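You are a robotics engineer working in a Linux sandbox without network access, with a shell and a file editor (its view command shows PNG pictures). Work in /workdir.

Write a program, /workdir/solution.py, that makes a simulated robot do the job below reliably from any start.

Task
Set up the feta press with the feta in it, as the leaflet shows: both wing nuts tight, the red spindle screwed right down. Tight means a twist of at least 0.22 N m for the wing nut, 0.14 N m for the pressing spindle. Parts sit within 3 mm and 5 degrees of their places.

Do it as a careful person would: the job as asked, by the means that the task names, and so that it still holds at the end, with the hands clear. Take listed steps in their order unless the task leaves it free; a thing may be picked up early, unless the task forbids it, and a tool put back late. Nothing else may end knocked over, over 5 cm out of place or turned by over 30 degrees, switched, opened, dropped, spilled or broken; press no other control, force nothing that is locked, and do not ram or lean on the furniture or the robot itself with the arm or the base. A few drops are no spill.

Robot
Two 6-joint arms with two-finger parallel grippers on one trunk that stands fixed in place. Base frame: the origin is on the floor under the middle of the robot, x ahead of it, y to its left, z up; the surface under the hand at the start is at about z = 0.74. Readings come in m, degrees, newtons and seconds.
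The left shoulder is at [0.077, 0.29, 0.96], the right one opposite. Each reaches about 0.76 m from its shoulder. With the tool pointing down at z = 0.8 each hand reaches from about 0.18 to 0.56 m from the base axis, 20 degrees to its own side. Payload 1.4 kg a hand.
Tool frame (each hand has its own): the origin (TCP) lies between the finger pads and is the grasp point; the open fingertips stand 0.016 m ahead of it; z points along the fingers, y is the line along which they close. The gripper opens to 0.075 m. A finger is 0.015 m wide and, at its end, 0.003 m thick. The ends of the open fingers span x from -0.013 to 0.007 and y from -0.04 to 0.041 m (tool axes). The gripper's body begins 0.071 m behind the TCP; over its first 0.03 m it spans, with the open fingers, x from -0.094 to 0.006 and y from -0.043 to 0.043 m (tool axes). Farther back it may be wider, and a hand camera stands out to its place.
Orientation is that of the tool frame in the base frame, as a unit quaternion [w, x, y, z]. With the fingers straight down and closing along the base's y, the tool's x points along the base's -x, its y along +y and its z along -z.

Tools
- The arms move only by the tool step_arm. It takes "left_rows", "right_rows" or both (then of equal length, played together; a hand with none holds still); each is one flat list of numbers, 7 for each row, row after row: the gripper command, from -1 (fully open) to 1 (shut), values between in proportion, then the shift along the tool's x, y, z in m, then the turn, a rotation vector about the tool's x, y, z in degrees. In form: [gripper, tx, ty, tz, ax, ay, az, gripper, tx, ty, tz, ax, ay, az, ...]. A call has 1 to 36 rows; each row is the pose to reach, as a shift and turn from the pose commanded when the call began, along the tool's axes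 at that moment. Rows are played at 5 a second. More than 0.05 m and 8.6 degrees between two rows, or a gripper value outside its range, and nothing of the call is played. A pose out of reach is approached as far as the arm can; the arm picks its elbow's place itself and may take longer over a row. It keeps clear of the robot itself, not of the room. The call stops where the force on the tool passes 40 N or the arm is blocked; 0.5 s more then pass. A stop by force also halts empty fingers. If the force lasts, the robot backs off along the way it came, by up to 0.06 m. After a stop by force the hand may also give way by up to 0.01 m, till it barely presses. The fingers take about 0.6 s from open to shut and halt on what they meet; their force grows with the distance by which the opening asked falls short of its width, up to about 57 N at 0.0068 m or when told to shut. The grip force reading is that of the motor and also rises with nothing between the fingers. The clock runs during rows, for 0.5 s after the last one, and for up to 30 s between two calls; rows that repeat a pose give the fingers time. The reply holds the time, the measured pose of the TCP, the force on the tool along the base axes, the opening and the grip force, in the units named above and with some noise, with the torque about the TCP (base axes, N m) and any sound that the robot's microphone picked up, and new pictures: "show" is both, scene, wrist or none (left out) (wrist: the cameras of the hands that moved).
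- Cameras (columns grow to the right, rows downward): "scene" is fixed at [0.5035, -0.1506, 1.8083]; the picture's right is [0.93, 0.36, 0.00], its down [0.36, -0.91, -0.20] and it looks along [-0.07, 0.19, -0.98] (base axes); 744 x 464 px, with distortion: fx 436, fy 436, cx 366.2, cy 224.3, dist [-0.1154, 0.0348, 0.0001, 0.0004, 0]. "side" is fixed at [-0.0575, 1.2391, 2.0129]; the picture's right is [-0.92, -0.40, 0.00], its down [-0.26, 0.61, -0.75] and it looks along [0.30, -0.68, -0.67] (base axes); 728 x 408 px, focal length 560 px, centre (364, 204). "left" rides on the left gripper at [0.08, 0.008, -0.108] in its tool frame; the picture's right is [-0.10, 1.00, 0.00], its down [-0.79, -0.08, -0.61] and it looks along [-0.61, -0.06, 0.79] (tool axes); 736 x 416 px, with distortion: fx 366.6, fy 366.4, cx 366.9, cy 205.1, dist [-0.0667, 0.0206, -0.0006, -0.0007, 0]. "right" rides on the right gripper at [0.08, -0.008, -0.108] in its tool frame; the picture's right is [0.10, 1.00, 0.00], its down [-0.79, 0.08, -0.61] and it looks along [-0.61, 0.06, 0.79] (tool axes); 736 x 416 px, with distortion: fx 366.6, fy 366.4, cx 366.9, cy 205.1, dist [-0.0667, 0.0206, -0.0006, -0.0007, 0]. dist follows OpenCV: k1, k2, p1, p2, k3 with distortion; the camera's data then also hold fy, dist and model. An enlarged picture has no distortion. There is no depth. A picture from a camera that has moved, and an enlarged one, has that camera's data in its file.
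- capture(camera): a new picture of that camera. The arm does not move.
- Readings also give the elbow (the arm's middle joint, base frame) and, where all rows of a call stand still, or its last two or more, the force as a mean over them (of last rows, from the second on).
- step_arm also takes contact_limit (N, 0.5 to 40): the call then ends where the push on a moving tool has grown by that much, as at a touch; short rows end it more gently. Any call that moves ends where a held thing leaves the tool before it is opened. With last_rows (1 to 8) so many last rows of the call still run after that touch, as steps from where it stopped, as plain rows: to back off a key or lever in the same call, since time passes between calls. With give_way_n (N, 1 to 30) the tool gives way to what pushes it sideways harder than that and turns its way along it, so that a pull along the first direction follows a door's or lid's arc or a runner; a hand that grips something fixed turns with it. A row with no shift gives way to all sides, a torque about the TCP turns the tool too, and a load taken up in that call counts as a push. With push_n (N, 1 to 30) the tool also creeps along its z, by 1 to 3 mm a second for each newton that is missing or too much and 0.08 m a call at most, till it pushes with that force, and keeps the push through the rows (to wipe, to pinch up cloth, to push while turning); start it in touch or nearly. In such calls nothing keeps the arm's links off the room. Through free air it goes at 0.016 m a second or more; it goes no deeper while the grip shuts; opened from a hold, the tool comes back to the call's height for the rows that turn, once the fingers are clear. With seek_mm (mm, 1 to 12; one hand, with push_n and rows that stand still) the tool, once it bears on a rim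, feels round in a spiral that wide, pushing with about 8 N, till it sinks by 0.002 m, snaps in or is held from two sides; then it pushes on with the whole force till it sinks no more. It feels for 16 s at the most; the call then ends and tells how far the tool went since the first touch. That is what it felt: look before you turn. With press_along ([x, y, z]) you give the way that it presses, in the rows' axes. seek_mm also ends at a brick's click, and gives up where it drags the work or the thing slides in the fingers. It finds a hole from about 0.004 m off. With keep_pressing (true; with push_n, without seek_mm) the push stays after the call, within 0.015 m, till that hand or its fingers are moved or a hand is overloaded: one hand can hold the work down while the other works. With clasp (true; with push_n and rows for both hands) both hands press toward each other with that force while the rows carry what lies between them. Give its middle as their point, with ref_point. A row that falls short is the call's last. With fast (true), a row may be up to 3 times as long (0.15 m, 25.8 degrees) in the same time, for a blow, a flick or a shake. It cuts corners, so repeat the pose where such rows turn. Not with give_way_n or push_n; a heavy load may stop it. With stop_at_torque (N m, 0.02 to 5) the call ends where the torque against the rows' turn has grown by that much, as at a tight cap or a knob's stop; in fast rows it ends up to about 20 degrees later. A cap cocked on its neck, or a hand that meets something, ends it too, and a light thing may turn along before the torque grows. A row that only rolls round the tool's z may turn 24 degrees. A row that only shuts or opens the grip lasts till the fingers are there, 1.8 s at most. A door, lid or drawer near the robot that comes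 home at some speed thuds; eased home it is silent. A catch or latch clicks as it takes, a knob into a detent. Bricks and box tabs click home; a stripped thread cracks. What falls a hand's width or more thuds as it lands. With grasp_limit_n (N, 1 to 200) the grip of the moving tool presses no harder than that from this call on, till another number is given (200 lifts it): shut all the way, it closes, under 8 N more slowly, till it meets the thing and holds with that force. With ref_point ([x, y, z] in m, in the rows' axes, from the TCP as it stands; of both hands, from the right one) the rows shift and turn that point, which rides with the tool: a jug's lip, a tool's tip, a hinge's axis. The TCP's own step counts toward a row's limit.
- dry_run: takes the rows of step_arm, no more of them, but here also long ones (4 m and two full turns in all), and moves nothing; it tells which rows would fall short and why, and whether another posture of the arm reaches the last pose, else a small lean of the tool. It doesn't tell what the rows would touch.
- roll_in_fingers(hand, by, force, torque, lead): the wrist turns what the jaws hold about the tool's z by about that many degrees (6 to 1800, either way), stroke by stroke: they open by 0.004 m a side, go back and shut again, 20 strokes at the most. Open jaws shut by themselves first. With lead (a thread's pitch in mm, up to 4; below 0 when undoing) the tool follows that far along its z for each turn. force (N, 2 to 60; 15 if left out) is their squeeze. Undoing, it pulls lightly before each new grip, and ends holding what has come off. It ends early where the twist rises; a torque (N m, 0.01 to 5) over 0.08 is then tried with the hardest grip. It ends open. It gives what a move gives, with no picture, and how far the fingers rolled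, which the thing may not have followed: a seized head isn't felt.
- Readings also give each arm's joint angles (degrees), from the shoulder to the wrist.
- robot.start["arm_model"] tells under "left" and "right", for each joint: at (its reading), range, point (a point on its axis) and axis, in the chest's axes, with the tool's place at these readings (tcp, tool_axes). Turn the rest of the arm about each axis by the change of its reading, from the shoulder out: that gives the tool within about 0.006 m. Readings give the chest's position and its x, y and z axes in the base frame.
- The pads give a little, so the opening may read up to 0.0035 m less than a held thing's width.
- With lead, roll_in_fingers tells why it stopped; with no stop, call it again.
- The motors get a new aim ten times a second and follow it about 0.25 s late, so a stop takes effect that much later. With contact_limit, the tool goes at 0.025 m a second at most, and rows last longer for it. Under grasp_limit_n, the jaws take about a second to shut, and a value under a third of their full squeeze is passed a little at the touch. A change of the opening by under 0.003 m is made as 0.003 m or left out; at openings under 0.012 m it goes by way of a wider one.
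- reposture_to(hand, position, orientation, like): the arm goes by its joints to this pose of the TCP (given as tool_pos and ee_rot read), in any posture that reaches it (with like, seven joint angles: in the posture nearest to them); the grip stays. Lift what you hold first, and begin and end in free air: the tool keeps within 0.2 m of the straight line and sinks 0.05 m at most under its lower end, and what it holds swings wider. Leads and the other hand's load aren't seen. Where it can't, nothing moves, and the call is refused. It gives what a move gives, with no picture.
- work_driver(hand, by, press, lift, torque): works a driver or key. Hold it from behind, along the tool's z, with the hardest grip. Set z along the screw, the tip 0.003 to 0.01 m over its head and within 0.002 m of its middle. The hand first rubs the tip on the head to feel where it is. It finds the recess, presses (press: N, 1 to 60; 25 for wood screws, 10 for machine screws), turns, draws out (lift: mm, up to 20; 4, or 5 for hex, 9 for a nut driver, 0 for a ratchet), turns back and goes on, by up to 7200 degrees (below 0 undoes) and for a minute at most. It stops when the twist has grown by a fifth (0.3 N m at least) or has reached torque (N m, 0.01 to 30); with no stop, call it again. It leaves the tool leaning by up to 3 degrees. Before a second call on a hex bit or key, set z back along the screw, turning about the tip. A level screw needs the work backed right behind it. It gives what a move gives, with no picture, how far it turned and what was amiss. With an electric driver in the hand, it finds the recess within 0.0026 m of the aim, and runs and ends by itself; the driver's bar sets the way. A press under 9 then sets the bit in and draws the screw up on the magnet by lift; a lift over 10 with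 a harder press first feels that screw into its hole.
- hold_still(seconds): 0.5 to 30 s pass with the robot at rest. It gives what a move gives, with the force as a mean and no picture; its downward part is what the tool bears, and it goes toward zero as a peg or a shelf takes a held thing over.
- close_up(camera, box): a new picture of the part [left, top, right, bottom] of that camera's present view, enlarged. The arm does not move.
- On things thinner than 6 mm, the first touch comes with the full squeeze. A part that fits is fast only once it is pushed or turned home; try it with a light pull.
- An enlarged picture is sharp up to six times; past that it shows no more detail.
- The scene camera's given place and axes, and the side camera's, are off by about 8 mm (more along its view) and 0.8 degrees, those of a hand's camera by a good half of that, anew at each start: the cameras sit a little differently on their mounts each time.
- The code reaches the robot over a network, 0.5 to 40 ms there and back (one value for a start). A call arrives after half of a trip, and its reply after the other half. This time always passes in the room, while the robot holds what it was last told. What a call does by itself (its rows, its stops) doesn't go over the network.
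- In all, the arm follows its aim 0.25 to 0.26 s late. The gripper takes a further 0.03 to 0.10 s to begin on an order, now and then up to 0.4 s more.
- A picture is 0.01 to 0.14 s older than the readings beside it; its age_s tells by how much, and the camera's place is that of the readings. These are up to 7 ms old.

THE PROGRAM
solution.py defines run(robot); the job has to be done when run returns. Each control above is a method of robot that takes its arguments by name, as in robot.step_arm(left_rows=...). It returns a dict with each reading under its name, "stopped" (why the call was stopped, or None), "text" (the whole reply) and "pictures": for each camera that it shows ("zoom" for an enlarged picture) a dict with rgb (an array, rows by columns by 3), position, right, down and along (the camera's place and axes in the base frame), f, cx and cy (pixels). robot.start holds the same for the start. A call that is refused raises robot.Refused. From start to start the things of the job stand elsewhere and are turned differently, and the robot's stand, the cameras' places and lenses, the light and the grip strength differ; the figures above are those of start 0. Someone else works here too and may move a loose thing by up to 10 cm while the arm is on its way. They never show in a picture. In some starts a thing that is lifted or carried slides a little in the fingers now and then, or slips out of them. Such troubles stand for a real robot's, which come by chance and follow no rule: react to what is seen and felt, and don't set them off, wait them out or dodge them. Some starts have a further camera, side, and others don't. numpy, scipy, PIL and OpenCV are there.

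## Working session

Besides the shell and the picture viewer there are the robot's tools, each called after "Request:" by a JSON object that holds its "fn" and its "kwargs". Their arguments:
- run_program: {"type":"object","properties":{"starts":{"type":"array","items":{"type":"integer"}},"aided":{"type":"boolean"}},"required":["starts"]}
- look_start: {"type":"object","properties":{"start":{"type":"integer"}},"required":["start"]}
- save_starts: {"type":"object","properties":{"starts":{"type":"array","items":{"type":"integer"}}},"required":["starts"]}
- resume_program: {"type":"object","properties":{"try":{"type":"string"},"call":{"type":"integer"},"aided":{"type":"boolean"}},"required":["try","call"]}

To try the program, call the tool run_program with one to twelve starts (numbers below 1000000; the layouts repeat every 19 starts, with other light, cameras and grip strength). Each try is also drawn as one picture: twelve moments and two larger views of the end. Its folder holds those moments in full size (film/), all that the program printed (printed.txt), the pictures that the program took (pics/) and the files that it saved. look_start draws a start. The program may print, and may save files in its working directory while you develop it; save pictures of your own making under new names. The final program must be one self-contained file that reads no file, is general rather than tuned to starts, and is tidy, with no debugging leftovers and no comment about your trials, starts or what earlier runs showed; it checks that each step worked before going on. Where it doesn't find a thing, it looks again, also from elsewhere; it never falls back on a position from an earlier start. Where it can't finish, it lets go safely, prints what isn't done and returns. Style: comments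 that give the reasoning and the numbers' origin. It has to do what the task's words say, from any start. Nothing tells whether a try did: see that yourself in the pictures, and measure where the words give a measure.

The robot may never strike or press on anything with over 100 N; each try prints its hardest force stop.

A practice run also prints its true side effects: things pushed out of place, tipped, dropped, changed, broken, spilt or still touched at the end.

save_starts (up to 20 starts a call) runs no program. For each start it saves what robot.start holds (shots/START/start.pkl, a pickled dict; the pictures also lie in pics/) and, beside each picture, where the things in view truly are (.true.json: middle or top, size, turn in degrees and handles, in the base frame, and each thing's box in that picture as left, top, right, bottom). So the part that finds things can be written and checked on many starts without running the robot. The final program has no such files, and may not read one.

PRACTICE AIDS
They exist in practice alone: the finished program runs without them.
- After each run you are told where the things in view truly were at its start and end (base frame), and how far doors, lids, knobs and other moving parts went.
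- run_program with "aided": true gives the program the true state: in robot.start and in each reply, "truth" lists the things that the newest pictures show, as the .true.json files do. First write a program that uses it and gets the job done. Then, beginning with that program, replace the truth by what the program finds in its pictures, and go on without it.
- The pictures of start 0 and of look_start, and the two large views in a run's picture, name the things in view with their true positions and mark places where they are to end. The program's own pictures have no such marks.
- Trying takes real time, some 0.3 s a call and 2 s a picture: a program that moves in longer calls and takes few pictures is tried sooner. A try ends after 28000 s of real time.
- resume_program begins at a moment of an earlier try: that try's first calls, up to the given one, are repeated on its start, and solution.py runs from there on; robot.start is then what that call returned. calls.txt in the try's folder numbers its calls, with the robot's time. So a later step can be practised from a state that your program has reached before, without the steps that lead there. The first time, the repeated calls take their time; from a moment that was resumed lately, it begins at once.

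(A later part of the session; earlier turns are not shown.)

```bash
cd /workdir; cat dev/src/p80*.py dev/src/p82*.py
```

```text
# --------------------------------------------------------------------------------------
# Taking and putting
# --------------------------------------------------------------------------------------
def in_fingers(arm, thing, mm, degrees):
    """A covariance of nudges of a thing, given about the TCP and along the tool's axes."""
    A = about(thing.T[:3, 3] - arm.T[:3, 3]) @ turned(arm.T[:3, :3])
    return A @ spread(mm, degrees) @ A.T


def downward(arm, newtons):
    """The options for a push straight down, however the tool leans."""
    return {"push_n": newtons, "press_along": [float(v) for v in -arm.read[2, :3]]}


def misfit(thing, seat):
    """How far a thing lies from its seat: sideways, upward, and in degrees."""
    d = gap(seat.T, thing.T)
    turn = angle_between(seat.T[:3, 2], thing.T[:3, 2]) if thing.kind == "tube" else np.linalg.norm(d[3:]) / DEG
    return np.linalg.norm(d[:2]), d[2], turn


def stray(thing, T):
    """How far the worst of a thing's corners lies beside where it would be at T."""
    return np.linalg.norm((apply(thing.T, thing.shape.points) - apply(T, thing.shape.points))[:, :2], axis=1).max()


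def sits(thing, seat):
    aside, above, turn = misfit(thing, seat)
    if thing.kind == "feta":  # too little of it shows in the mould to measure it, but lying flat it is 14 mm under the rim
        return aside < seat.within and apply(inv(seat.T) @ thing.T, thing.shape.points)[:, 2].max() < seat.entry - 5 * MM
    return aside < seat.within and above < 2.5 * MM and turn < 4


def on_thread(thing):
    """Whether this is a nut that stands on a rod, or the spindle in its bush."""
    if thing.kind not in THREADS or getattr(thing.parent, "kind", None) != "base":
        return False
    x, y, z = thing.local[:3, 3]
    return np.hypot(abs(x) - ROD_X * (thing.kind == "nut"), y) < 3 * MM and z < THREADS[thing.kind].mouth + MM and thing.local[2, 2] > 0.99


# Where a part doesn't go in as aimed, it is tried once more, and then a little to each side.
ASIDES = np.vstack([0 * Z, 0 * Z, ring(1.8 * MM, 0, n=4)])
# Each of these has up to 2.5 mm of play on the one below; left to chance, that would add up to too much.
CENTRED = ("tray", "drain", "mould")
# These give way in the fingers, unfelt, where they meet a rim; so their way down is watched.
WATCHED = CENTRED + ("feta",)


class Hands(Surveyor):
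    def look_at(self, arm, thing, *slacks, picture=None):
        """Measures the thing with the arm's camera, enlarged if it is small in the picture."""
        picture = picture or self.snap(arm)
        self.get_bearings(arm, picture, thing)
        seen = self.measure(thing, picture, arm.camera, *slacks)
        points = apply(thing.T, thing.shape.points)
        if seen is not None and (np.ptp(picture.project(apply(inv(arm.camera.T), points)), axis=0) < 0.45 * picture.size).all():
            seen = self.measure(thing, self.enlarged(picture, arm.camera, points), arm.camera, *([] if seen else slacks)) or seen
        return seen

    def inspect(self, thing):
        """A close look, from the hand on its side."""
        arm = self.world.arms["left" if thing.T[1, 3] > 0 else "right"]
        self.travel(arm, self.viewpoint(arm, apply(thing.T, thing.shape.middle), 0.24))
        if not self.look_at(arm, thing, spread(2, 2), PUSHED + spread(4, 5)):
            raise Lost(thing)

    def approach(self, arm, thing, grasp, width):
        """Brings the open fingers round the thing, looking again as they get near."""
        def tool(back):
            return moved(thing.T @ grasp, back=back)

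        def room(by):
            return way_in(Relief(self.world, self.world.group(thing)), tool(0)[None], opened(width, by))[0]

        def look():
            picture = self.snap(arm)
            if base in (thing, thing.parent):
                self.check_press(picture, arm.camera, thing if thing.parent else None)
            slacks = (STILL, SCREWED) if on_thread(thing) else (NUDGED, PUSHED + spread(0, 4))
            if thing is not base and not self.look_at(arm, thing, *slacks, picture=picture):
                raise Lost(thing)
            if room(NARROW) > 3 * MM or leeway(arm.aim(tool(0))) < -2:
                raise Trouble(f"the {thing.kind} lies otherwise than planned")

        base, above = self.world.base, moved(tool(BACK_OFF), up=35 * MM)
        self.travel(arm, moved(above, up=max(Relief(self.world).gripper_lack(above[None], arm.width)[0], 0)))
        look()
        self.jaws(arm, opened(width, NARROW if room(WIDE) > 0 else WIDE), grasp_limit_n=200)  # a limit would slow them
        self.steer(arm, tool(25 * MM), 1.5 * MM)
        look()
        self.steer(arm, tool(20 * MM))
        if self.feel(arm, tool(0), 5) and np.linalg.norm(gap(arm.T, tool(0))[:3]) > 2.5 * MM:
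            self.move(arm, tool(BACK_OFF))
            raise Trouble(f"the fingers met something on their way to the {thing.kind}")
        self.steer(arm, tool(0))

    def grip(self, arm, thing, width, force):
        """The pads give, so the opening may read 3.5 mm less than the width."""
        self.jaws(arm, 0, grasp_limit_n=force)
        if not max(width - 5 * MM, 0.4 * MM) < arm.width < width + 3 * MM:
            self.let_go(arm, width)
            raise Trouble(f"the fingers missed the {thing.kind}")

    def take(self, arm, thing, grasp, width, lift=LIFT):
        thing.tried.append(grasp)
        self.approach(arm, thing, grasp, width)
        lying = thing.kind == "nut" and thing.T[2, 2] < 0.5
        if lying:  # it has rolled onto a wing, which only tips on the ground can catch
            self.feel(arm, moved(arm.T, up=-7 * MM), 3)
        if thing.kind == "nut":  # slowly and gently: a wing that slips at speed would flick it away
            self.grip(arm, thing, width, 7)
        if not lying:
            self.grip(arm, thing, width, SQUEEZE.get(thing.kind, 60))
        # The pads have centred the thing and set it square between them.
        off = gap(np.eye(4), inv(arm.T) @ thing.T @ grasp) * [1, 0, 1, 0, 1, 0]
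        self.world.reset(thing, arm.T @ nudge(np.eye(4), off) @ inv(grasp), in_fingers(arm, thing, (0.8, 0.5, 0.8), (1, 1.5, 1)), arm)
        arm.held, arm.pinch = thing, arm.width
        self.move(arm, moved(arm.T, up=lift))
        self.check_hold(arm)

    def check_hold(self, arm, picture=None):
        """Measures how the load sits in the fingers, where it may have slid or turned."""
        thing = arm.held
        firm, slid = in_fingers(arm, thing, 0.3, 0.4), in_fingers(arm, thing, (4, 1, 4), (8 if thing.kind == "nut" else 3, 12, 3))
        if not self.look_at(arm, thing, firm, slid, picture=picture):
            raise Lost(thing, "isn't in the fingers as it was")

    def let_go(self, arm, width):
        """Opens the jaws no wider than needed, and backs off."""
        arm.held = None
        self.jaws(arm, opened(width, NARROW))
        self.move(arm, moved(arm.T, back=BACK_OFF))

    def lower(self, arm, by, limit):
        """Straight down by so much, or to a touch; tells whether it touched."""
        return self.move(arm, moved(arm.T, up=-by), contact_limit=limit)

    def seek(self, arm):
        """Feels round for the way down, for a load that bears on a rim."""
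        self.play(arm, [arm.read] * 2, seek_mm=4, **downward(arm, 4))

    def hover(self, arm, seat):
        """Carries the load to just above where it enters its seat."""
        def tool(up):
            return moved(seat.T @ inv(arm.held.local), up=up)

        self.travel(arm, self.lookout(arm, tool(seat.clear)) if seat.on else tool(seat.clear))
        self.check_aim(arm, seat)
        if min(leeway(arm.aim(tool(up))) for up in (0, seat.entry + HOVER)) < -2:
            raise Trouble(f"the place of the {arm.held.kind} is out of reach")
        if np.linalg.norm(gap(arm.T, tool(0))[:2]) > 8 * MM:
            self.travel(arm, tool(seat.clear))
            self.check_aim(arm, seat)
        if np.linalg.norm(gap(arm.T, tool(0))[:2]) > 12 * MM:
            raise Trouble(f"the place of the {arm.held.kind} isn't to be reached from above")

    def check_aim(self, arm, seat):
        picture = self.snap(arm)
        if seat.on:
            self.check_press(picture, arm.camera)
        self.check_hold(arm, picture)

    def line_up(self, arm, seat, up, aside=0 * Z):
        """Steers and looks till the load is seen to hang true, so high above its seat. The readings alone
        won't do: after each move the hand is up to 2 mm from where they say."""
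        for k in range(4):
            self.steer(arm, shifted(seat.T @ inv(arm.held.local), aside + up * Z), 0.5 * MM)
            self.check_aim(arm, seat)
            if stray(arm.held, shifted(seat.T, aside)) < (1 + k / 4) * MM:
                break

    def drop_height(self, arm, seat, spare=0.0):
        """How far above its seat the load has to be let go, for the fingers to have room."""
        tool = seat.T @ inv(arm.held.local)
        return np.clip(way_in(Relief(self.world), tool[None], opened(arm.pinch, NARROW))[0] + spare, 0, seat.fall)

    def set_down(self, arm, seat):
        """Puts the load on the table."""
        fall = self.drop_height(arm, seat)
        self.steer(arm, moved(seat.T @ inv(arm.held.local), up=fall + 4 * MM), 2 * MM)
        self.lower(arm, misfit(arm.held, seat)[1] - max(fall, 0.5 * MM), 3)

    def stir(self, thing):
        """Putting this in may have shifted the parts that lie loose on the base."""
        for rider in self.world.all("drain", "mould"):
            if rider.parent is self.world.base and thing.kind in WATCHED + ("plate",):
                self.world.loosen(rider, spread((0.8, 0.8, 0), (0, 0, 0.4)))

    def sink(self, arm, seat, height):
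        """Lowers the load to this height above its seat; tells whether it has got there."""
        thing, beyond = arm.held, 0 if height else 1.5 * MM
        soft, watched = thing.kind == "feta", thing.kind in WATCHED

        def left():
            return misfit(thing, seat)[1] - height

        def on_rim():
            return abs(misfit(thing, seat)[1] - seat.entry) < 3.5 * MM

        self.lower(arm, left() + beyond, 3 if soft else 4)
        if on_rim() and not watched:
            self.seek(arm)
        if left() > 2.5 * MM and not on_rim():  # friction, in the guides or in the joints
            self.lower(arm, left() + beyond, 4 if soft else 8)
        self.stir(thing)
        if watched:
            self.check_aim(arm, seat)
        return left() < (4 if soft else 2.5) * MM and (not watched or misfit(thing, seat)[2] < (2 if soft else 3))

    def insert(self, arm, seat):
        """Lowers the load into its seat on the press, or as near as the fingers can follow it. The feta is
        checked once it is just inside, and let go high: fingertips that open under the rim would shift the mould."""
        world, thing, soft = self.world, arm.held, arm.held.kind == "feta"
        fall = self.drop_height(arm, seat, 5 * MM * soft)
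        for aside in ASIDES:
            self.line_up(arm, seat, seat.entry + HOVER, aside)
            if all(self.sink(arm, seat, height) for height in [seat.entry - 9 * MM] * soft + [fall]):
                break
            above = misfit(thing, seat)[1]
            if above < seat.entry - 6 * MM and thing.kind not in WATCHED:  # it found the way in, but jammed: next time straight from there
                world.loosen(world.base, spread((1.5, 1.5, 0), (0, 0, 0.3)))
                world.tie(thing, seat.on, seat.T, spread((0.6, 0.6, 1000), 90))
            self.move(arm, moved(arm.T, up=max(seat.entry + 2 * HOVER - above, HOVER)))
            self.check_aim(arm, seat)
        else:
            raise Trouble(f"the {thing.kind} doesn't go down into its place")
        if thing.kind in WATCHED and stray(thing, seat.T) > (2 if soft else 1.2) * MM:
            self.move(arm, moved(arm.T, up=2.5 * MM))
            self.line_up(arm, seat, fall + 1.5 * MM)

    def release(self, arm, seat):
        """Lets go, and looks where the load has come to rest."""
        world, thing = self.world, arm.held
        if seat.on:
            self.stir(thing)
            world.reset(thing, seat.T, spread(3, 2) if thing.kind == "feta" else spread((1, 1, 0.5), (0.4, 0.4, 1)), world.base)
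        else:
            ends = shifted(seat.ends, gap(seat.T, thing.T)[:3] * [1, 1, 0])
            world.attach(thing, None, spread((1.5, 1.5, 1), (1, 1, 3)))
            thing.local = ends
        self.let_go(arm, arm.pinch)
        picture = self.snap(arm)
        if seat.on:
            self.check_press(picture, arm.camera, thing)
        if self.look_at(arm, thing, STILL, spread(6, 14 if thing.kind in ("nut", "feta") else 6), picture=picture) is False:  # those may roll
            raise Lost(thing, "isn't where it was put")
        thing.tried.pop()

    def fetch(self, thing, seats):
        """Brings a thing above one of the seats, with new grips on the way if need be. Returns the arm and that seat."""
        known = []
        for _ in range(10):
            leg = next_leg(self.world, thing, seats, known)
            if leg is None and not isinstance(thing.parent, Arm):
                self.inspect(thing)
                leg = next_leg(self.world, thing, seats)
            if leg is None:
                raise Lost(thing, "can't be brought to its place from where it seems to be")
            arm, grasp, width, seat = leg
            known = [] if seat in seats or arm.held else [seat]
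            if not arm.held:
                self.take(arm, thing, grasp, width)
                continue
            self.hover(arm, seat)
            if seat in seats:
                return arm, seat
            self.set_down(arm, seat)
            self.release(arm, seat)
        raise Trouble(f"no grip on the {thing.kind} would do")

    def shed(self, arm):
        """Sets down whatever is in the fingers on a free place, feeling for the table."""
        thing = arm.held
        self.call("hold_still", seconds=2)  # after a slip, the fingers take their time to shut
        if arm.width > max(0.3 * arm.pinch, MM):
            arm.pinch = 0.0
            seats = free_seats(self.world, Relief(self.world), thing, [arm.T[:3, 3]], 100)
            costs = [strain(arm, (seat.T @ inv(thing.local))[None], 60 * MM)[0] for seat in seats]
            if np.isfinite(costs).any():
                self.travel(arm, moved(seats[np.argmin(costs)].T @ inv(thing.local), up=60 * MM))
            self.feel(arm, moved(arm.T, up=TABLE - arm.T[2, 3]), 4)
        self.world.attach(thing, None, STILL)
        lack = Relief(self.world, [thing]).lack(apply(thing.T, thing.shape.cloud), 0)
        thing.local = shifted(thing.T, min(lack, 0) * Z)  # as if fallen straight down
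        self.let_go(arm, OPEN)


# --------------------------------------------------------------------------------------
# Dragging the base within reach
# --------------------------------------------------------------------------------------
# A hand can give a nut half a turn up to 0.44 m from its swing axis, and with a slight lean up to 0.475 m.
EASY_REACH, FULL_REACH = 0.42, 0.46
SKID = 0.11  # torque over force of the base's friction, in m, as its turn under a sideways pull shows
LEGS, STEPS = 2, 6  # a pull has two straight legs, since a thing led by one point can't go sideways at once
FOOTPRINT = np.array([x + 1j * y for x in np.linspace(-110, 110, 9) for y in np.linspace(-62.5, 62.5, 5) if abs(x) > 100 or abs(y) > 60]) * MM


def flat(T):
    """Place and heading on the table, each as a complex number."""
    return complex(*T[:2, 3]), unit(T[:2, 0]) @ [1, 1j]


def stretch(place, heading):
    """How far the less handy of the rods is from the swing axis nearer to it."""
    return np.max([np.min([abs(place + side * ROD_X * heading - complex(*hip[:2])) for hip in HIP.values()], 0) for side in (1, -1)], 0)


def trail(T, side, pulls):
    """Places and headings that the base goes through, for each row of pulls on one of its rods."""
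    place, heading = flat(T)
    rod, heading, track = place + side * ROD_X * heading, np.full(len(pulls), heading), []
    for step in np.repeat(pulls / STEPS, STEPS, axis=1).T:
        rod = rod + step
        heading = heading * np.exp(1j * side * ROD_X * (step / heading).imag / (SKID ** 2 + ROD_X ** 2))
        track.append([rod - side * ROD_X * heading, heading])
    return np.transpose(track, (1, 2, 0))


def best_pull(world, relief, side):
    """The cost and the base's poses of the shortest pull that brings both rods well within reach. The base
    keeps 10 mm from the boards and overhangs the table by 20 mm at most."""
    free = (relief.height < TABLE + 3 * MM).astype("u1")
    room = relief.CELL * (cv2.distanceTransform(free, cv2.DIST_L2, 5) - cv2.distanceTransform(1 - free, cv2.DIST_L2, 5))

    def crowding(places, headings):
        outline = places[..., None] + headings[..., None] * FOOTPRINT
        gaps = np.minimum(room.take(relief.cells(np.stack([outline.real, outline.imag], -1))) - 10 * MM, outline.real - world.edge + 20 * MM)
        return np.maximum(-gaps.min(-1), 0)

    rng, T = np.random.default_rng(), world.base.T
    now, pulls = crowding(*np.array(flat(T))[:, None]), np.zeros((1, LEGS))
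    for scatter in (0.08, 0.03, 0.01):
        pulls = pulls[rng.integers(len(pulls), size=4000)] + scatter * rng.normal(size=(4000, LEGS, 2)) @ [1, 1j]
        places, headings = trail(T, side, pulls)
        crowded, turned_by = crowding(places, headings), np.angle(headings[:, -1] / flat(T)[1])
        costs = ((np.maximum(stretch(places[:, -1], headings[:, -1]) - EASY_REACH, 0) / 0.015) ** 2 + np.abs(pulls).sum(1) / 0.1 + (turned_by / (30 * DEG)) ** 2
                 + (np.maximum(crowded.max(1) - now, 0) / (4 * MM)) ** 2 + crowded[:, -1] / (10 * MM))
        best, pulls = costs.argmin(), pulls[np.argsort(costs)[:40]]
    return costs[best], [pose((p.real, p.imag, T[2, 3]), rot(Z, np.angle(h) / DEG)) for p, h in zip(places[best], headings[best])]


def plan_drag(world):
    """The arm, grasp and width, and the base's poses, for the best pull, or for as much of it as one grip can do.
    The fingers take a rod, or the tube on it, low enough for the press not to tip."""
    base, *riders = group = world.group(world.base)
    relief, plans = Relief(world, group), []
    cloud = np.vstack([base.shape.cloud] + [apply(t.local, t.shape.cloud) for t in riders])
    for side in (1, -1):
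        cost, poses = best_pull(world, relief, side)
        grasps, widths, _ = (column[side * grasps_of("base")[0][:, 0, 3] > 0] for column in grasps_of("base"))
        if any(t.kind == "tube" and side * t.local[0, 3] > 0 for t in riders):
            widths = np.full(len(grasps), PINCHES["tube"][0][2] * MM)
        for arm in world.arms.values():
            if not arm.held:
                costs = np.maximum.accumulate([take_costs(arm, relief, T @ grasps, widths, cost) for T in [base.T] + poses[1::2]])
                plans += [(costs[n, k] + 0.6 * (len(poses) - 2 * n), arm, grasps[k], widths[k], poses[:2 * n]) for n, k in np.argwhere(np.isfinite(costs)) if n > 1]
    for _, arm, grasp, width, poses in sorted(plans, key=lambda plan: plan[0]):
        if all(clears(moved(grasp, back=back), width + WIDE, cloud, 2 * MM) for back in (0, BACK_OFF / 2, BACK_OFF)):
            return arm, grasp, width, poses
    raise Trouble("no hand can take hold of the base")


class Hauler(Hands):
    def drag(self):
        world, base = self.world, self.world.base
        arm, grasp, width, poses = plan_drag(world)
        planned = base.T
        if stretch(*flat(poses[-1])) > stretch(*flat(planned)) - 4 * MM and len(poses) == LEGS * STEPS:
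            return  # it stands as well as it can
        self.approach(arm, base, grasp, width)
        if np.linalg.norm(gap(planned, base.T) * [1, 1, 0, 0, 0, 0.1]) > 8 * MM:
            self.move(arm, moved(arm.T, back=BACK_OFF))
            return
        self.grip(arm, base, width, SQUEEZE["base"])
        wound = np.zeros(6)  # the soft arm trails its command by up to 30 mm, and would spring on when it lets go
        for T in poses:
            if self.move(arm, T @ grasp, contact_limit=20) not in (None, SHORT):
                wound *= 0
                break
            wound += gap(arm.read, arm.asked)
        self.play(arm, [nudge(arm.read, -wound)] * 2)
        rod = about(T[:3, 3] - (T @ grasp)[:3, 3])
        world.reset(base, shifted(T, gap(T @ grasp, arm.T)[:3] * [1, 1, 0]), rod @ spread((3, 3, 0.15), (0.08, 0.08, 8)) @ rod.T)
        self.let_go(arm, width + NARROW)
        self.look_over_press(arm)

    def look_over_press(self, arm, roll=0, skip=None):
        self.travel(arm, self.viewpoint(arm, apply(self.world.base.T, 50 * MM * Z), 0.3, roll))
        picture = self.snap(arm)
        self.check_press(picture, arm.camera, skip)
        return picture

    def bring_within_reach(self):
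        for _ in range(4):
            if stretch(*flat(self.world.base.T)) < FULL_REACH:
                break
            self.drag()
```

```bash
cd /workdir; cat dev/src/p70*.py
```

```text
# --------------------------------------------------------------------------------------
# Moving and looking
# --------------------------------------------------------------------------------------
class Trouble(Exception):
    """A step didn't work out as planned; it is worth another try."""


class Lost(Trouble):
    """A thing isn't where it was believed to be."""

    def __init__(self, thing, why="isn't where it was"):
        super().__init__(f"the {thing.kind} {why}")
        self.thing = thing


class Blocked(Trouble):
    """The arm has met something where there should be nothing."""


STRIDE, SWING = 0.04, 7.5 * DEG  # the most for one row: a little under what step_arm allows
SHORT = "a row fell short"  # which ends a call without counting as a stop
# Out of the scene camera's way; with a load, still over the table.
PARKED = {hand: joints(hand, pose((0.1, 0.55 * s, 1.0), rot(Z, 80 * s) @ DOWN)) for hand, s in zip(HANDS, (1, -1))}
ASIDE = {hand: joints(hand, pose((0.4, 0.42 * s, 0.95), rot(Z, 30 * s) @ DOWN)) for hand, s in zip(HANDS, (1, -1))}
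LANDMARKS = ("base", "green board", "tray", "drain", "mould", "feta", "plate", "tube", "bar", "spindle")
# By how much a thing on the table may have moved: hardly, or noticeably.
STILL, NUDGED, PUSHED = spread(0, 0), spread((0.7, 0.7, 0.05), (0.03, 0.03, 0.5)), spread((10, 10, 0.5), (0.5, 0.5, 12))
SCREWED = spread((0.3, 0.3, 2), (0.5, 0.5, 15))  # a part on its thread may not have followed the fingers


def rows_apart(A, B):
    d = gap(A, B)
    return max(np.linalg.norm(d[:3]) / STRIDE, np.linalg.norm(d[3:]) / SWING)


class Rig:
    def __init__(self, robot):
        self.robot, self.world = robot, World(robot.start)
        self.arms = list(self.world.arms.values())
        self.lenses = {hand: Picture(robot.start["pictures"][hand]) for hand in HANDS}

    def call(self, control, **arguments):
        try:
            reply = getattr(self.robot, control)(**arguments)
        except self.robot.Refused as refusal:
            raise Trouble(f"{control} was refused: {refusal}") from refusal
        for arm in self.arms:
            if arm.hand + "_tool_pos" in reply:
                arm.note(reply)
        return reply

    def play(self, arm, readings, **options):
        """Leads the tool through poses, given as they should read; tells whether it was stopped. The rows
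        count from the reading, not from the last command: what the arm trails by then cancels, and a stop
        leaves nothing to track."""
        while True:
            rows, last, turn = [], arm.read, np.zeros(3)
            while readings and len(rows) < 36 * 7:
                n = max(int(np.ceil(rows_apart(last, readings[0]) / (3 if options.get("fast") else 1) - 0.05)), 1)
                last = nudge(last, gap(last, readings[0]) / n)
                readings = readings[n == 1:]
                step = inv(arm.read) @ last
                short = rotvec(step[:3, :3]) / DEG
                turn = min(short, short - 360 * unit(short), key=lambda v: np.linalg.norm(v - turn))  # on past 180 degrees
                rows += [arm.grip, *step[:3, 3], *turn]
            arm.asked = last
            stopped = self.call("step_arm", **{arm.hand + "_rows": [float(v) for v in rows]}, **options)["stopped"]
            if arm.held and (arm.width < max(0.3 * arm.pinch, arm.pinch - 7 * MM) or "left the tool" in (stopped or "")):
                raise Lost(arm.held, "has slipped")
            if not stopped and rows_apart(arm.read, last) > 0.7:
                return SHORT
            if stopped or not readings:
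                return stopped

    def move(self, arm, T, **options):
        """In a straight line to the true pose T."""
        return self.play(arm, [forward(arm.hand, arm.aim(T))[0]] * 2, **options)

    def steer(self, arm, T, within=MM):
        """The same in free air. Friction leaves the tool off at random, by some 0.7 mm sideways and 1 mm in
        height, so it is tried again while it is off by more than within, or twice that in height."""
        for k in range(4):
            if self.move(arm, T) not in (None, SHORT) or (k and np.linalg.norm(gap(arm.T, T)[:3]) > 8 * MM):
                raise Blocked("the arm was stopped on its way")
            if np.linalg.norm(gap(arm.T, T) * [1, 1, 0.5, 0.04, 0.04, 0.04]) < within:
                break

    def feel(self, arm, T, limit):
        """To T or to a touch; tells whether it touched. Friction may feign a touch, but a true one stops a second try as well."""
        for k in range(6):
            before = arm.T
            if not self.move(arm, T, contact_limit=limit):
                return False
            if k and np.linalg.norm(gap(before, arm.T)[:3]) < 2 * MM:
                break
        return True

    def jaws(self, arm, width, **options):
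        arm.grip = float(np.clip(1 - 2 * width / OPEN, -1, 1))
        self.play(arm, [arm.read], **options)

    def route(self, arm, goal):
        """Tool readings on the way to the joint readings goal: up, across by the joints, and down again, no
        higher than it takes to keep 15 mm clear. An empty hand also keeps above the rods' height, in case
        something has been moved; a load is carried low, in case it slips."""
        def climb(q, level):
            T = forward(arm.hand, q)[0]
            ups = np.linspace(0, max(level - T[2, 3], 0), 6)[1:]
            low, high = np.minimum(LOWEST, q), np.maximum(HIGHEST, q)
            tools = [attainable(arm.hand, shifted(T, up * Z), functools.partial(joints, arm.hand)) if up else T for up in ups]
            return [q, *joints(arm.hand, np.array(tools), low[2]).clip(low, high)]

        load = apply(arm.held.local, arm.held.shape.cloud) if arm.held else np.zeros((1, 3))
        far = np.linalg.norm(forward(arm.hand, goal)[0][:3, 3] - arm.read[:3, 3]) > 0.08
        relief, bent, best = Relief(self.world), arm.bent(goal), None
        for level, draw_in in itertools.product(np.arange(0.91 if far and not arm.held else 0.79, 1.12, 0.03), (0, 25)):
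            rise, fall = climb(arm.q, level), climb(goal, level)[::-1]
            halfway = ((rise[-1] + fall[0]) / 2 + draw_in * np.array([0, -1, 0.5, 0, 0, 0])).clip(LOWEST, HIGHEST)
            corners = rise + [halfway] + fall
            path = [q for a, b in zip(corners, corners[1:]) for q in np.linspace(a, b, int(np.abs(b - a).max() / 2.5) + 2)[1:]]
            chains = [forward(arm.hand, q + bent) for q in path]
            tools = np.array([shifted(chain[0], arm.errors[12:15]) for chain in chains])
            wrists = np.array([chain[1][3:5] for chain in chains]) - 45 * MM * Z
            lack = np.max([relief.gripper_lack(tools, arm.width, level=2), relief.lack(wrists, 2),
                           relief.lack(load @ tools[:, :3, :3].transpose(0, 2, 1) + tools[:, None, :3, 3], 2)], 0)
            lengths = np.linalg.norm(np.diff(tools[:, :3, 3], axis=0), axis=1)
            sideways = np.linalg.norm(np.diff(tools[:, :2], axis=0) * [0.1, 0.1, 0.1, 1], axis=(1, 2))
            risk = float(np.maximum(lack[1:] + 6 * MM, 0) @ sideways)
            cost = lengths.sum() + 1e4 * risk
            if best is None or cost < best[0]:
                best = cost, path, (rise[-1], fall[0])
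            if not risk:
                break
        _, path, corners = best
        readings, last = [], arm.read
        poses = [forward(arm.hand, q)[0] for q in path]
        for q, T, following in zip(path, poses, poses[1:] + [None]):
            at_corner = any(np.allclose(q, corner) for corner in corners) and rows_apart(last, T) > 0.05
            if following is None or at_corner or rows_apart(last, following) > 1:
                readings += [T] * (1 + at_corner)  # the arm trails, and would cut the corner
                last = T
        return readings + [last]

    def fly(self, arm, goal):
        for _ in range(3):
            stopped = self.play(arm, self.route(arm, goal))
            if not stopped:
                break
            if stopped != SHORT:
                raise Blocked("the arm was stopped on its way")

    def park(self, arm):
        goal = (ASIDE if arm.held else PARKED)[arm.hand]
        if np.abs(arm.q - goal).max() > 10:
            self.fly(arm, goal)

    def travel(self, arm, T):
        """To the true pose T, or as near to it as the arm gets at that height. One arm works at a time."""
        self.park(self.arms[arm is self.arms[0]])
        reading = forward(arm.hand, arm.aim(attainable(arm.hand, T, arm.aims)))[0]
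        self.fly(arm, joints(arm.hand, reading, LOWEST[2]).clip(LOWEST, HIGHEST))

    def measure(self, thing, picture, camera, *slacks, mover=None, within=None):
        """Fits the thing in the picture. True: seen and taken in. False: not there. None: out of sight.
        slacks: by how much it, or the mover that it rides on, may have moved, likeliest first; a later one
        has to fit clearly better. within: narrows the search."""
        world, mover, best = self.world, mover or thing, None
        blockers, lever = world.blockers(thing, camera), about(thing.T[:3, 3] - mover.T[:3, 3])
        for k, slack in enumerate(slacks or [STILL]):
            cov = 2 * (world.doubt(thing, camera) + lever @ slack @ lever.T)  # wide, since the filter tends to be too sure
            if within is not None:
                cov = np.linalg.inv(np.linalg.inv(cov) + np.linalg.inv(within))
            fit = Fit(picture, camera.T, thing.shape, thing.T, cov, blockers)
            if not fit.in_view:
                return None
            merit = fit.support + 0.4 * min(fit.tint, 0.75) - (0.05 + 3 / len(fit.sight.edge)) * k  # few edges are easily fitted by chance
            if convincing(thing.kind, fit, 0.06 if k else -0.06, 0.35) and not world.is_twin(thing, fit.T) and (best is None or merit > best[0]):
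                best = merit, fit, slack
        if best is None:
            return False
        world.loosen(mover, best[2])
        world.accept(thing, camera, best[1])
        return True

    def snap(self, arm):
        return Picture(self.call("capture", camera=arm.hand)["pictures"][arm.hand])

    def enlarged(self, picture, camera, points, most=4):
        """A close-up of the part of the picture that shows these points."""
        u = picture.project(apply(inv(camera.T), points))
        low, high = u.min(0) - 25, u.max(0) + 25
        size = picture.size * np.clip(((high - low) / picture.size).max(), 1 / most, 1)
        corner = np.clip((low + high - size) / 2, 0, picture.size - size)
        box = [int(v) for v in np.r_[corner, corner + size]]
        return Picture(self.call("close_up", camera=camera.kind, box=box)["pictures"]["zoom"])

    def share(self, thing, picture, camera):
        """How much of a thing's edges the picture should show."""
        return Sight(picture, camera.T, thing.shape, thing.T, self.world.blockers(thing, camera)).share

    def get_bearings(self, arm, picture, skip=None):
        """Measures whatever large things the picture shows and the filter isn't sure of, largest first."""
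        for thing in sorted(self.world.all(*LANDMARKS), key=lambda t: LANDMARKS.index(t.kind)):
            unsure = np.trace(self.world.doubt(thing, arm.camera)[:3, :3]) > (1.5 * MM) ** 2
            if unsure and thing not in (skip, arm.held) and np.linalg.norm(thing.T[:3, 3] - arm.T[:3, 3]) < 0.4:
                if self.share(thing, picture, arm.camera) > 0.45:
                    self.measure(thing, picture, arm.camera)

    def witnesses(self, picture, camera, skip=None):
        """The base and what shows clearly on it, each with how well the picture should show it, best first.
        The tray is see-through, and the mould hides most of the drain plate and of what is put into it."""
        group = self.world.group(self.world.base)
        kinds = "base", "mould" if any(t.kind == "mould" for t in group) else "drain", "tube", "bar", "spindle"
        worths = [(self.share(t, picture, camera) * np.sqrt(t.shape.radius / group[0].shape.radius), t) for t in group if t.kind in kinds and t is not skip]
        return sorted(worths, key=lambda pair: -pair[0])

    def check_press(self, picture, camera, skip=None):
        """Measures the base and what is on it. Whatever is seen first tells whether it has moved."""
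        base, witnesses = self.world.base, self.witnesses(picture, camera, skip)
        for k, (worth, thing) in enumerate(witnesses[:3]):
            if worth > 0.1 and self.measure(thing, picture, camera, NUDGED, PUSHED, mover=base):
                for worth, other in witnesses[k + 1:]:
                    if worth > 0.07:
                        self.measure(other, picture, camera)
                return
        if witnesses[0][0] > 0.2:
            raise Lost(base)

    def lookout(self, arm, T):
        """A tool pose at the height of T and near it, from which the camera sees the press past the load."""
        now, relief, best = arm.T, Relief(self.world), (-np.inf, T)
        for aside in np.vstack([0 * Z, ring(0.06, 0, n=8), ring(0.12, 0, n=8)]):
            arm.T = attainable(arm.hand, shifted(T, aside), arm.aims)  # for a moment, to see what would hide what
            lack = max(relief.gripper_lack(arm.T[None], arm.width, level=2)[0], relief.lack(apply(arm.held.T, arm.held.shape.cloud), 2))
            if leeway(arm.aims(arm.T)) > 0 and lack < 0:
                worth = min(self.witnesses(self.lenses[arm.hand], arm.camera)[0][0], 0.35) - np.linalg.norm(aside)
                best = max(best, (worth, arm.T), key=lambda pair: pair[0])
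        arm.T = now
        return best[1]

    def viewpoint(self, arm, point, distance, roll=0):
        """A tool pose from which the hand's camera sees the point beyond its fingertips, from as nearly
        above as may be, with the wrist about at the given roll."""
        mount = arm.camera.local
        seen = apply(mount, distance * unit(np.array([0, -0.2, 1])))
        turns = [rot(Z, yaw) @ DOWN @ rot(Y, lean) for yaw in range(0, 360, 15) for lean in range(-45, 46, 15)]
        tools = np.array([pose(point - R @ seen, R) for R in turns])
        q, slant = arm.aims(tools), np.arccos(unit((tools @ mount)[:, :3, 3] - point)[:, 2]) / DEG
        cost = np.abs(q[:, 4]) / 60 + np.abs(q[:, 5] - roll) / 30 + (slant / 50) ** 2 + np.maximum(8 - leeway(q), 0)
        cost += 500 * np.maximum(Relief(self.world).gripper_lack(tools, arm.width, level=2) + 30 * MM, 0)
        return tools[cost.argmin()]


# --------------------------------------------------------------------------------------
# Surveying the table
# --------------------------------------------------------------------------------------
LYING = spread((15, 15, 0.15), (0.08, 0.08, 5))  # a thing as first found
PERCHED = spread((0, 0, 3), (8, 8, 0))  # and beyond that, one that has fallen onto the press


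class Surveyor(Rig):
    def calibrate(self, arm):
        """The fingers tell how the camera is mounted; the base, seen from two sides, how the arm errs."""
        world, base = self.world, self.world.base
        fingers = Thing(world, "jaws", np.eye(4), spread(0.15, 0.2), arm)
        for roll in (-35, 35):
            self.travel(arm, self.viewpoint(arm, apply(base.T, 30 * MM * Z), 0.32, roll))
            picture = self.snap(arm)
            fingers.shape = jaws_shape(arm.width)
            fit = Fit(picture, arm.camera.T, fingers.shape, fingers.T, world.doubt(fingers, arm.camera), [(RAIL, arm.T, MM)])
            if fit.support > 0.4:
                world.accept(fingers, arm.camera, fit)
            if not self.measure(base, picture, arm.camera):
                raise Lost(base)
            self.get_bearings(arm, picture)

    def overview(self):
        """The table as the scene camera sees it with both arms aside: whole, and three times enlarged."""
        for arm in self.arms:
            self.park(arm)
        whole = Picture(self.call("capture", camera="scene")["pictures"]["scene"])
        x0, x1, y0, y1 = WORKPLACE
        grid = np.array(list(itertools.product(np.linspace(x0, x1, 12), np.linspace(y0, y1, 24), [TABLE + 0.02])))
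        u = whole.project(apply(inv(self.world.scene.T), grid))
        size = whole.size // 3
        low, high = np.clip([u.min(0), u.max(0) - size], 0, whole.size - size)
        shots = []
        for corner in itertools.product(*[np.linspace(a, b, int((b - a) / (0.92 * s)) + 2).astype(int) for a, b, s in zip(low, high, size)]):
            if ((u > corner) & (u < corner + size)).all(1).any():
                shots.append(self.call("close_up", camera="scene", box=[int(v) for v in (*corner, *(corner + size))])["pictures"]["zoom"])
        return whole, mosaic(shots)

    def discover(self, thing, picture, camera, area=None, rests=None, on=None):
        """Puts a thing, with whatever rides on it, at the most convincing fit of its kind in the picture.
        on: what it has fallen onto, if that isn't the table."""
        world, kind, before = self.world, thing.kind, (thing.T, list(self.world.things))
        group = world.group(thing)
        world.things = others = [t for t in world.things if t not in group]
        area = area or (max(WORKPLACE[0], world.edge - 0.02), *WORKPLACE[1:])
        for fit in scan(world, picture, camera, kind, area, rests, *([Relief(world).tops, PERCHED] if on else [])):
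            extra = fluke(fit) + (0.09 if on else 0)  # the press is full of edges
            if group[1:] or (convincing(kind, fit, extra) and not world.is_twin(thing, fit.T)):
                T, doubt = (fit.T, PERCHED) if on else world.settle(kind, level(fit.T, kind))
                if group[1:] and T[:3, 0] @ before[0][:3, 0] < 0:  # the base looks the same from both ends
                    T = T @ pose(R=rot(Z, 180))
                world.reset(thing, T, LYING + doubt, on)
                world.things = others + group
                if self.measure(thing, picture, camera, STILL, spread(2, 6), within=spread(7, 12)):
                    return True
                world.things = others
        world.reset(thing, before[0], LYING)
        world.things = before[1]
        return False

    def look_for(self, thing, point):
        """Looks for a thing round a point, with the camera of the hand on that side."""
        (x, y), arm = point[:2], self.world.arms["left" if point[1] > 0 else "right"]
        if arm.held:
            return False
        self.travel(arm, self.viewpoint(arm, np.array([x, y, TABLE]), 0.36))
        picture = self.snap(arm)
        self.get_bearings(arm, picture)
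        return self.discover(thing, picture, arm.camera, (x - 0.16, x + 0.16, y - 0.16, y + 0.16))

    def search(self, thing, near):
        """Looks near the point first, then all over the workplace."""
        places = np.array(list(itertools.product((0.3, 0.5), np.arange(-0.35, 0.6, 0.225), [TABLE]))) + max(self.world.edge - 0.2, 0) * X
        return any(self.look_for(thing, point) for point in [near, *sorted(places, key=lambda p: np.linalg.norm(p - near))])

    def take_stock(self, skip=None):
        """Checks on all loose things from above, and returns that picture. What isn't there is struck off."""
        world = self.world
        _, picture = self.overview()
        if skip is not world.base and skip in world.things:
            world.things.remove(skip)
        gone = [t for t in world.all("green board", *PINCHES)
                if t.parent is None and t is not skip and self.measure(t, picture, world.scene, STILL, PUSHED) is False]
        world.things = [t for t in world.things if t not in gone or t is world.base]
        for thing in gone:
            self.discover(thing, picture, world.scene)
        return picture

    def fixture(self, kind, part):
        """Notes the peg, cradles or holder that a part hides as yet. What is learnt about its place goes for them too."""
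        self.world.things.append(Thing(self.world, kind, np.eye(4), spread(0.5, 0.5), part))
        self.world.attach(self.world.things[-1], None, STILL)

    def survey(self):
        """Finds everything that the scene camera shows. Returns all parts, found or not."""
        world = self.world
        whole, picture = self.overview()
        world.things, sought = [], []

        def find(kind, area=None, where=picture):
            sought.append(Thing(world, kind, pose((0.4, 0, TABLE)), LYING))
            return sought[-1] if self.discover(sought[-1], where, world.scene, area, RESTS[kind][:1 if kind == "tube" else 2]) else None

        world.base = find("base") or sought[0]
        if not world.things and not self.search(world.base, world.base.T[:3, 3]):
            raise Trouble("the base isn't to be found")
        x, y = world.base.T[:2, 3]
        world.edge = find_edge(whole, world.scene.T, x - 0.12) or x - 0.2
        find("leaflet", (x + 0.15, x + 0.45, y - 0.3, y + 0.3), whole)
        find("green board", (x - 0.15, x + 0.12, y - 0.5, y + 0.5))
        # The white board hardly stands out from the table, but the tubes on its pegs tell where it is:
        # these are 100 mm apart and 95 mm from its middle, on the side away from the base.
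        board = Thing(world, "white board", np.eye(4), LYING)
        fits = [fit for fit in scan(world, picture, world.scene, "tube", WORKPLACE, RESTS["tube"][:1], lambda places: TABLE + BOARD)
                if convincing("tube", fit)]
        for a, b in itertools.combinations([fit.T[:3, 3] for fit in fits], 2):
            if abs(np.linalg.norm(a - b) - 0.1) < 8 * MM:
                out = unit(np.cross(a - b, Z)) * np.sign(np.cross(a - b, Z) @ (a - world.base.T[:3, 3]))
                board.local = pose(np.r_[((a + b) / 2 - 0.095 * out)[:2], TABLE], np.c_[out, np.cross(Z, out), Z])
                world.reset(board, board.local, spread((3, 3, 0.15), (0.08, 0.08, 1.5)))
                world.things.append(board)
                self.measure(board, picture, world.scene)
                break
        else:
            find("white board", (x - 0.15, x + 0.12, y - 0.5, y + 0.5))
        for kind in ("bar", "drain", "mould", "plate", "tube", "tube", "spindle", "tray", "feta", "nut", "nut"):
            find(kind)
        for part in world.all("tube", "bar", "spindle"):
            if part.T[2, 2] > 0.9:
                self.fixture({"tube": "peg", "bar": "cradle", "spindle": "holder"}[part.kind], part)
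            elif part.kind == "spindle":
                x, y = part.T[:2, 3]
                find("holder", (x - 0.12, x + 0.12, y - 0.12, y + 0.12))
        return [thing for thing in sought if thing.kind in PINCHES]
```

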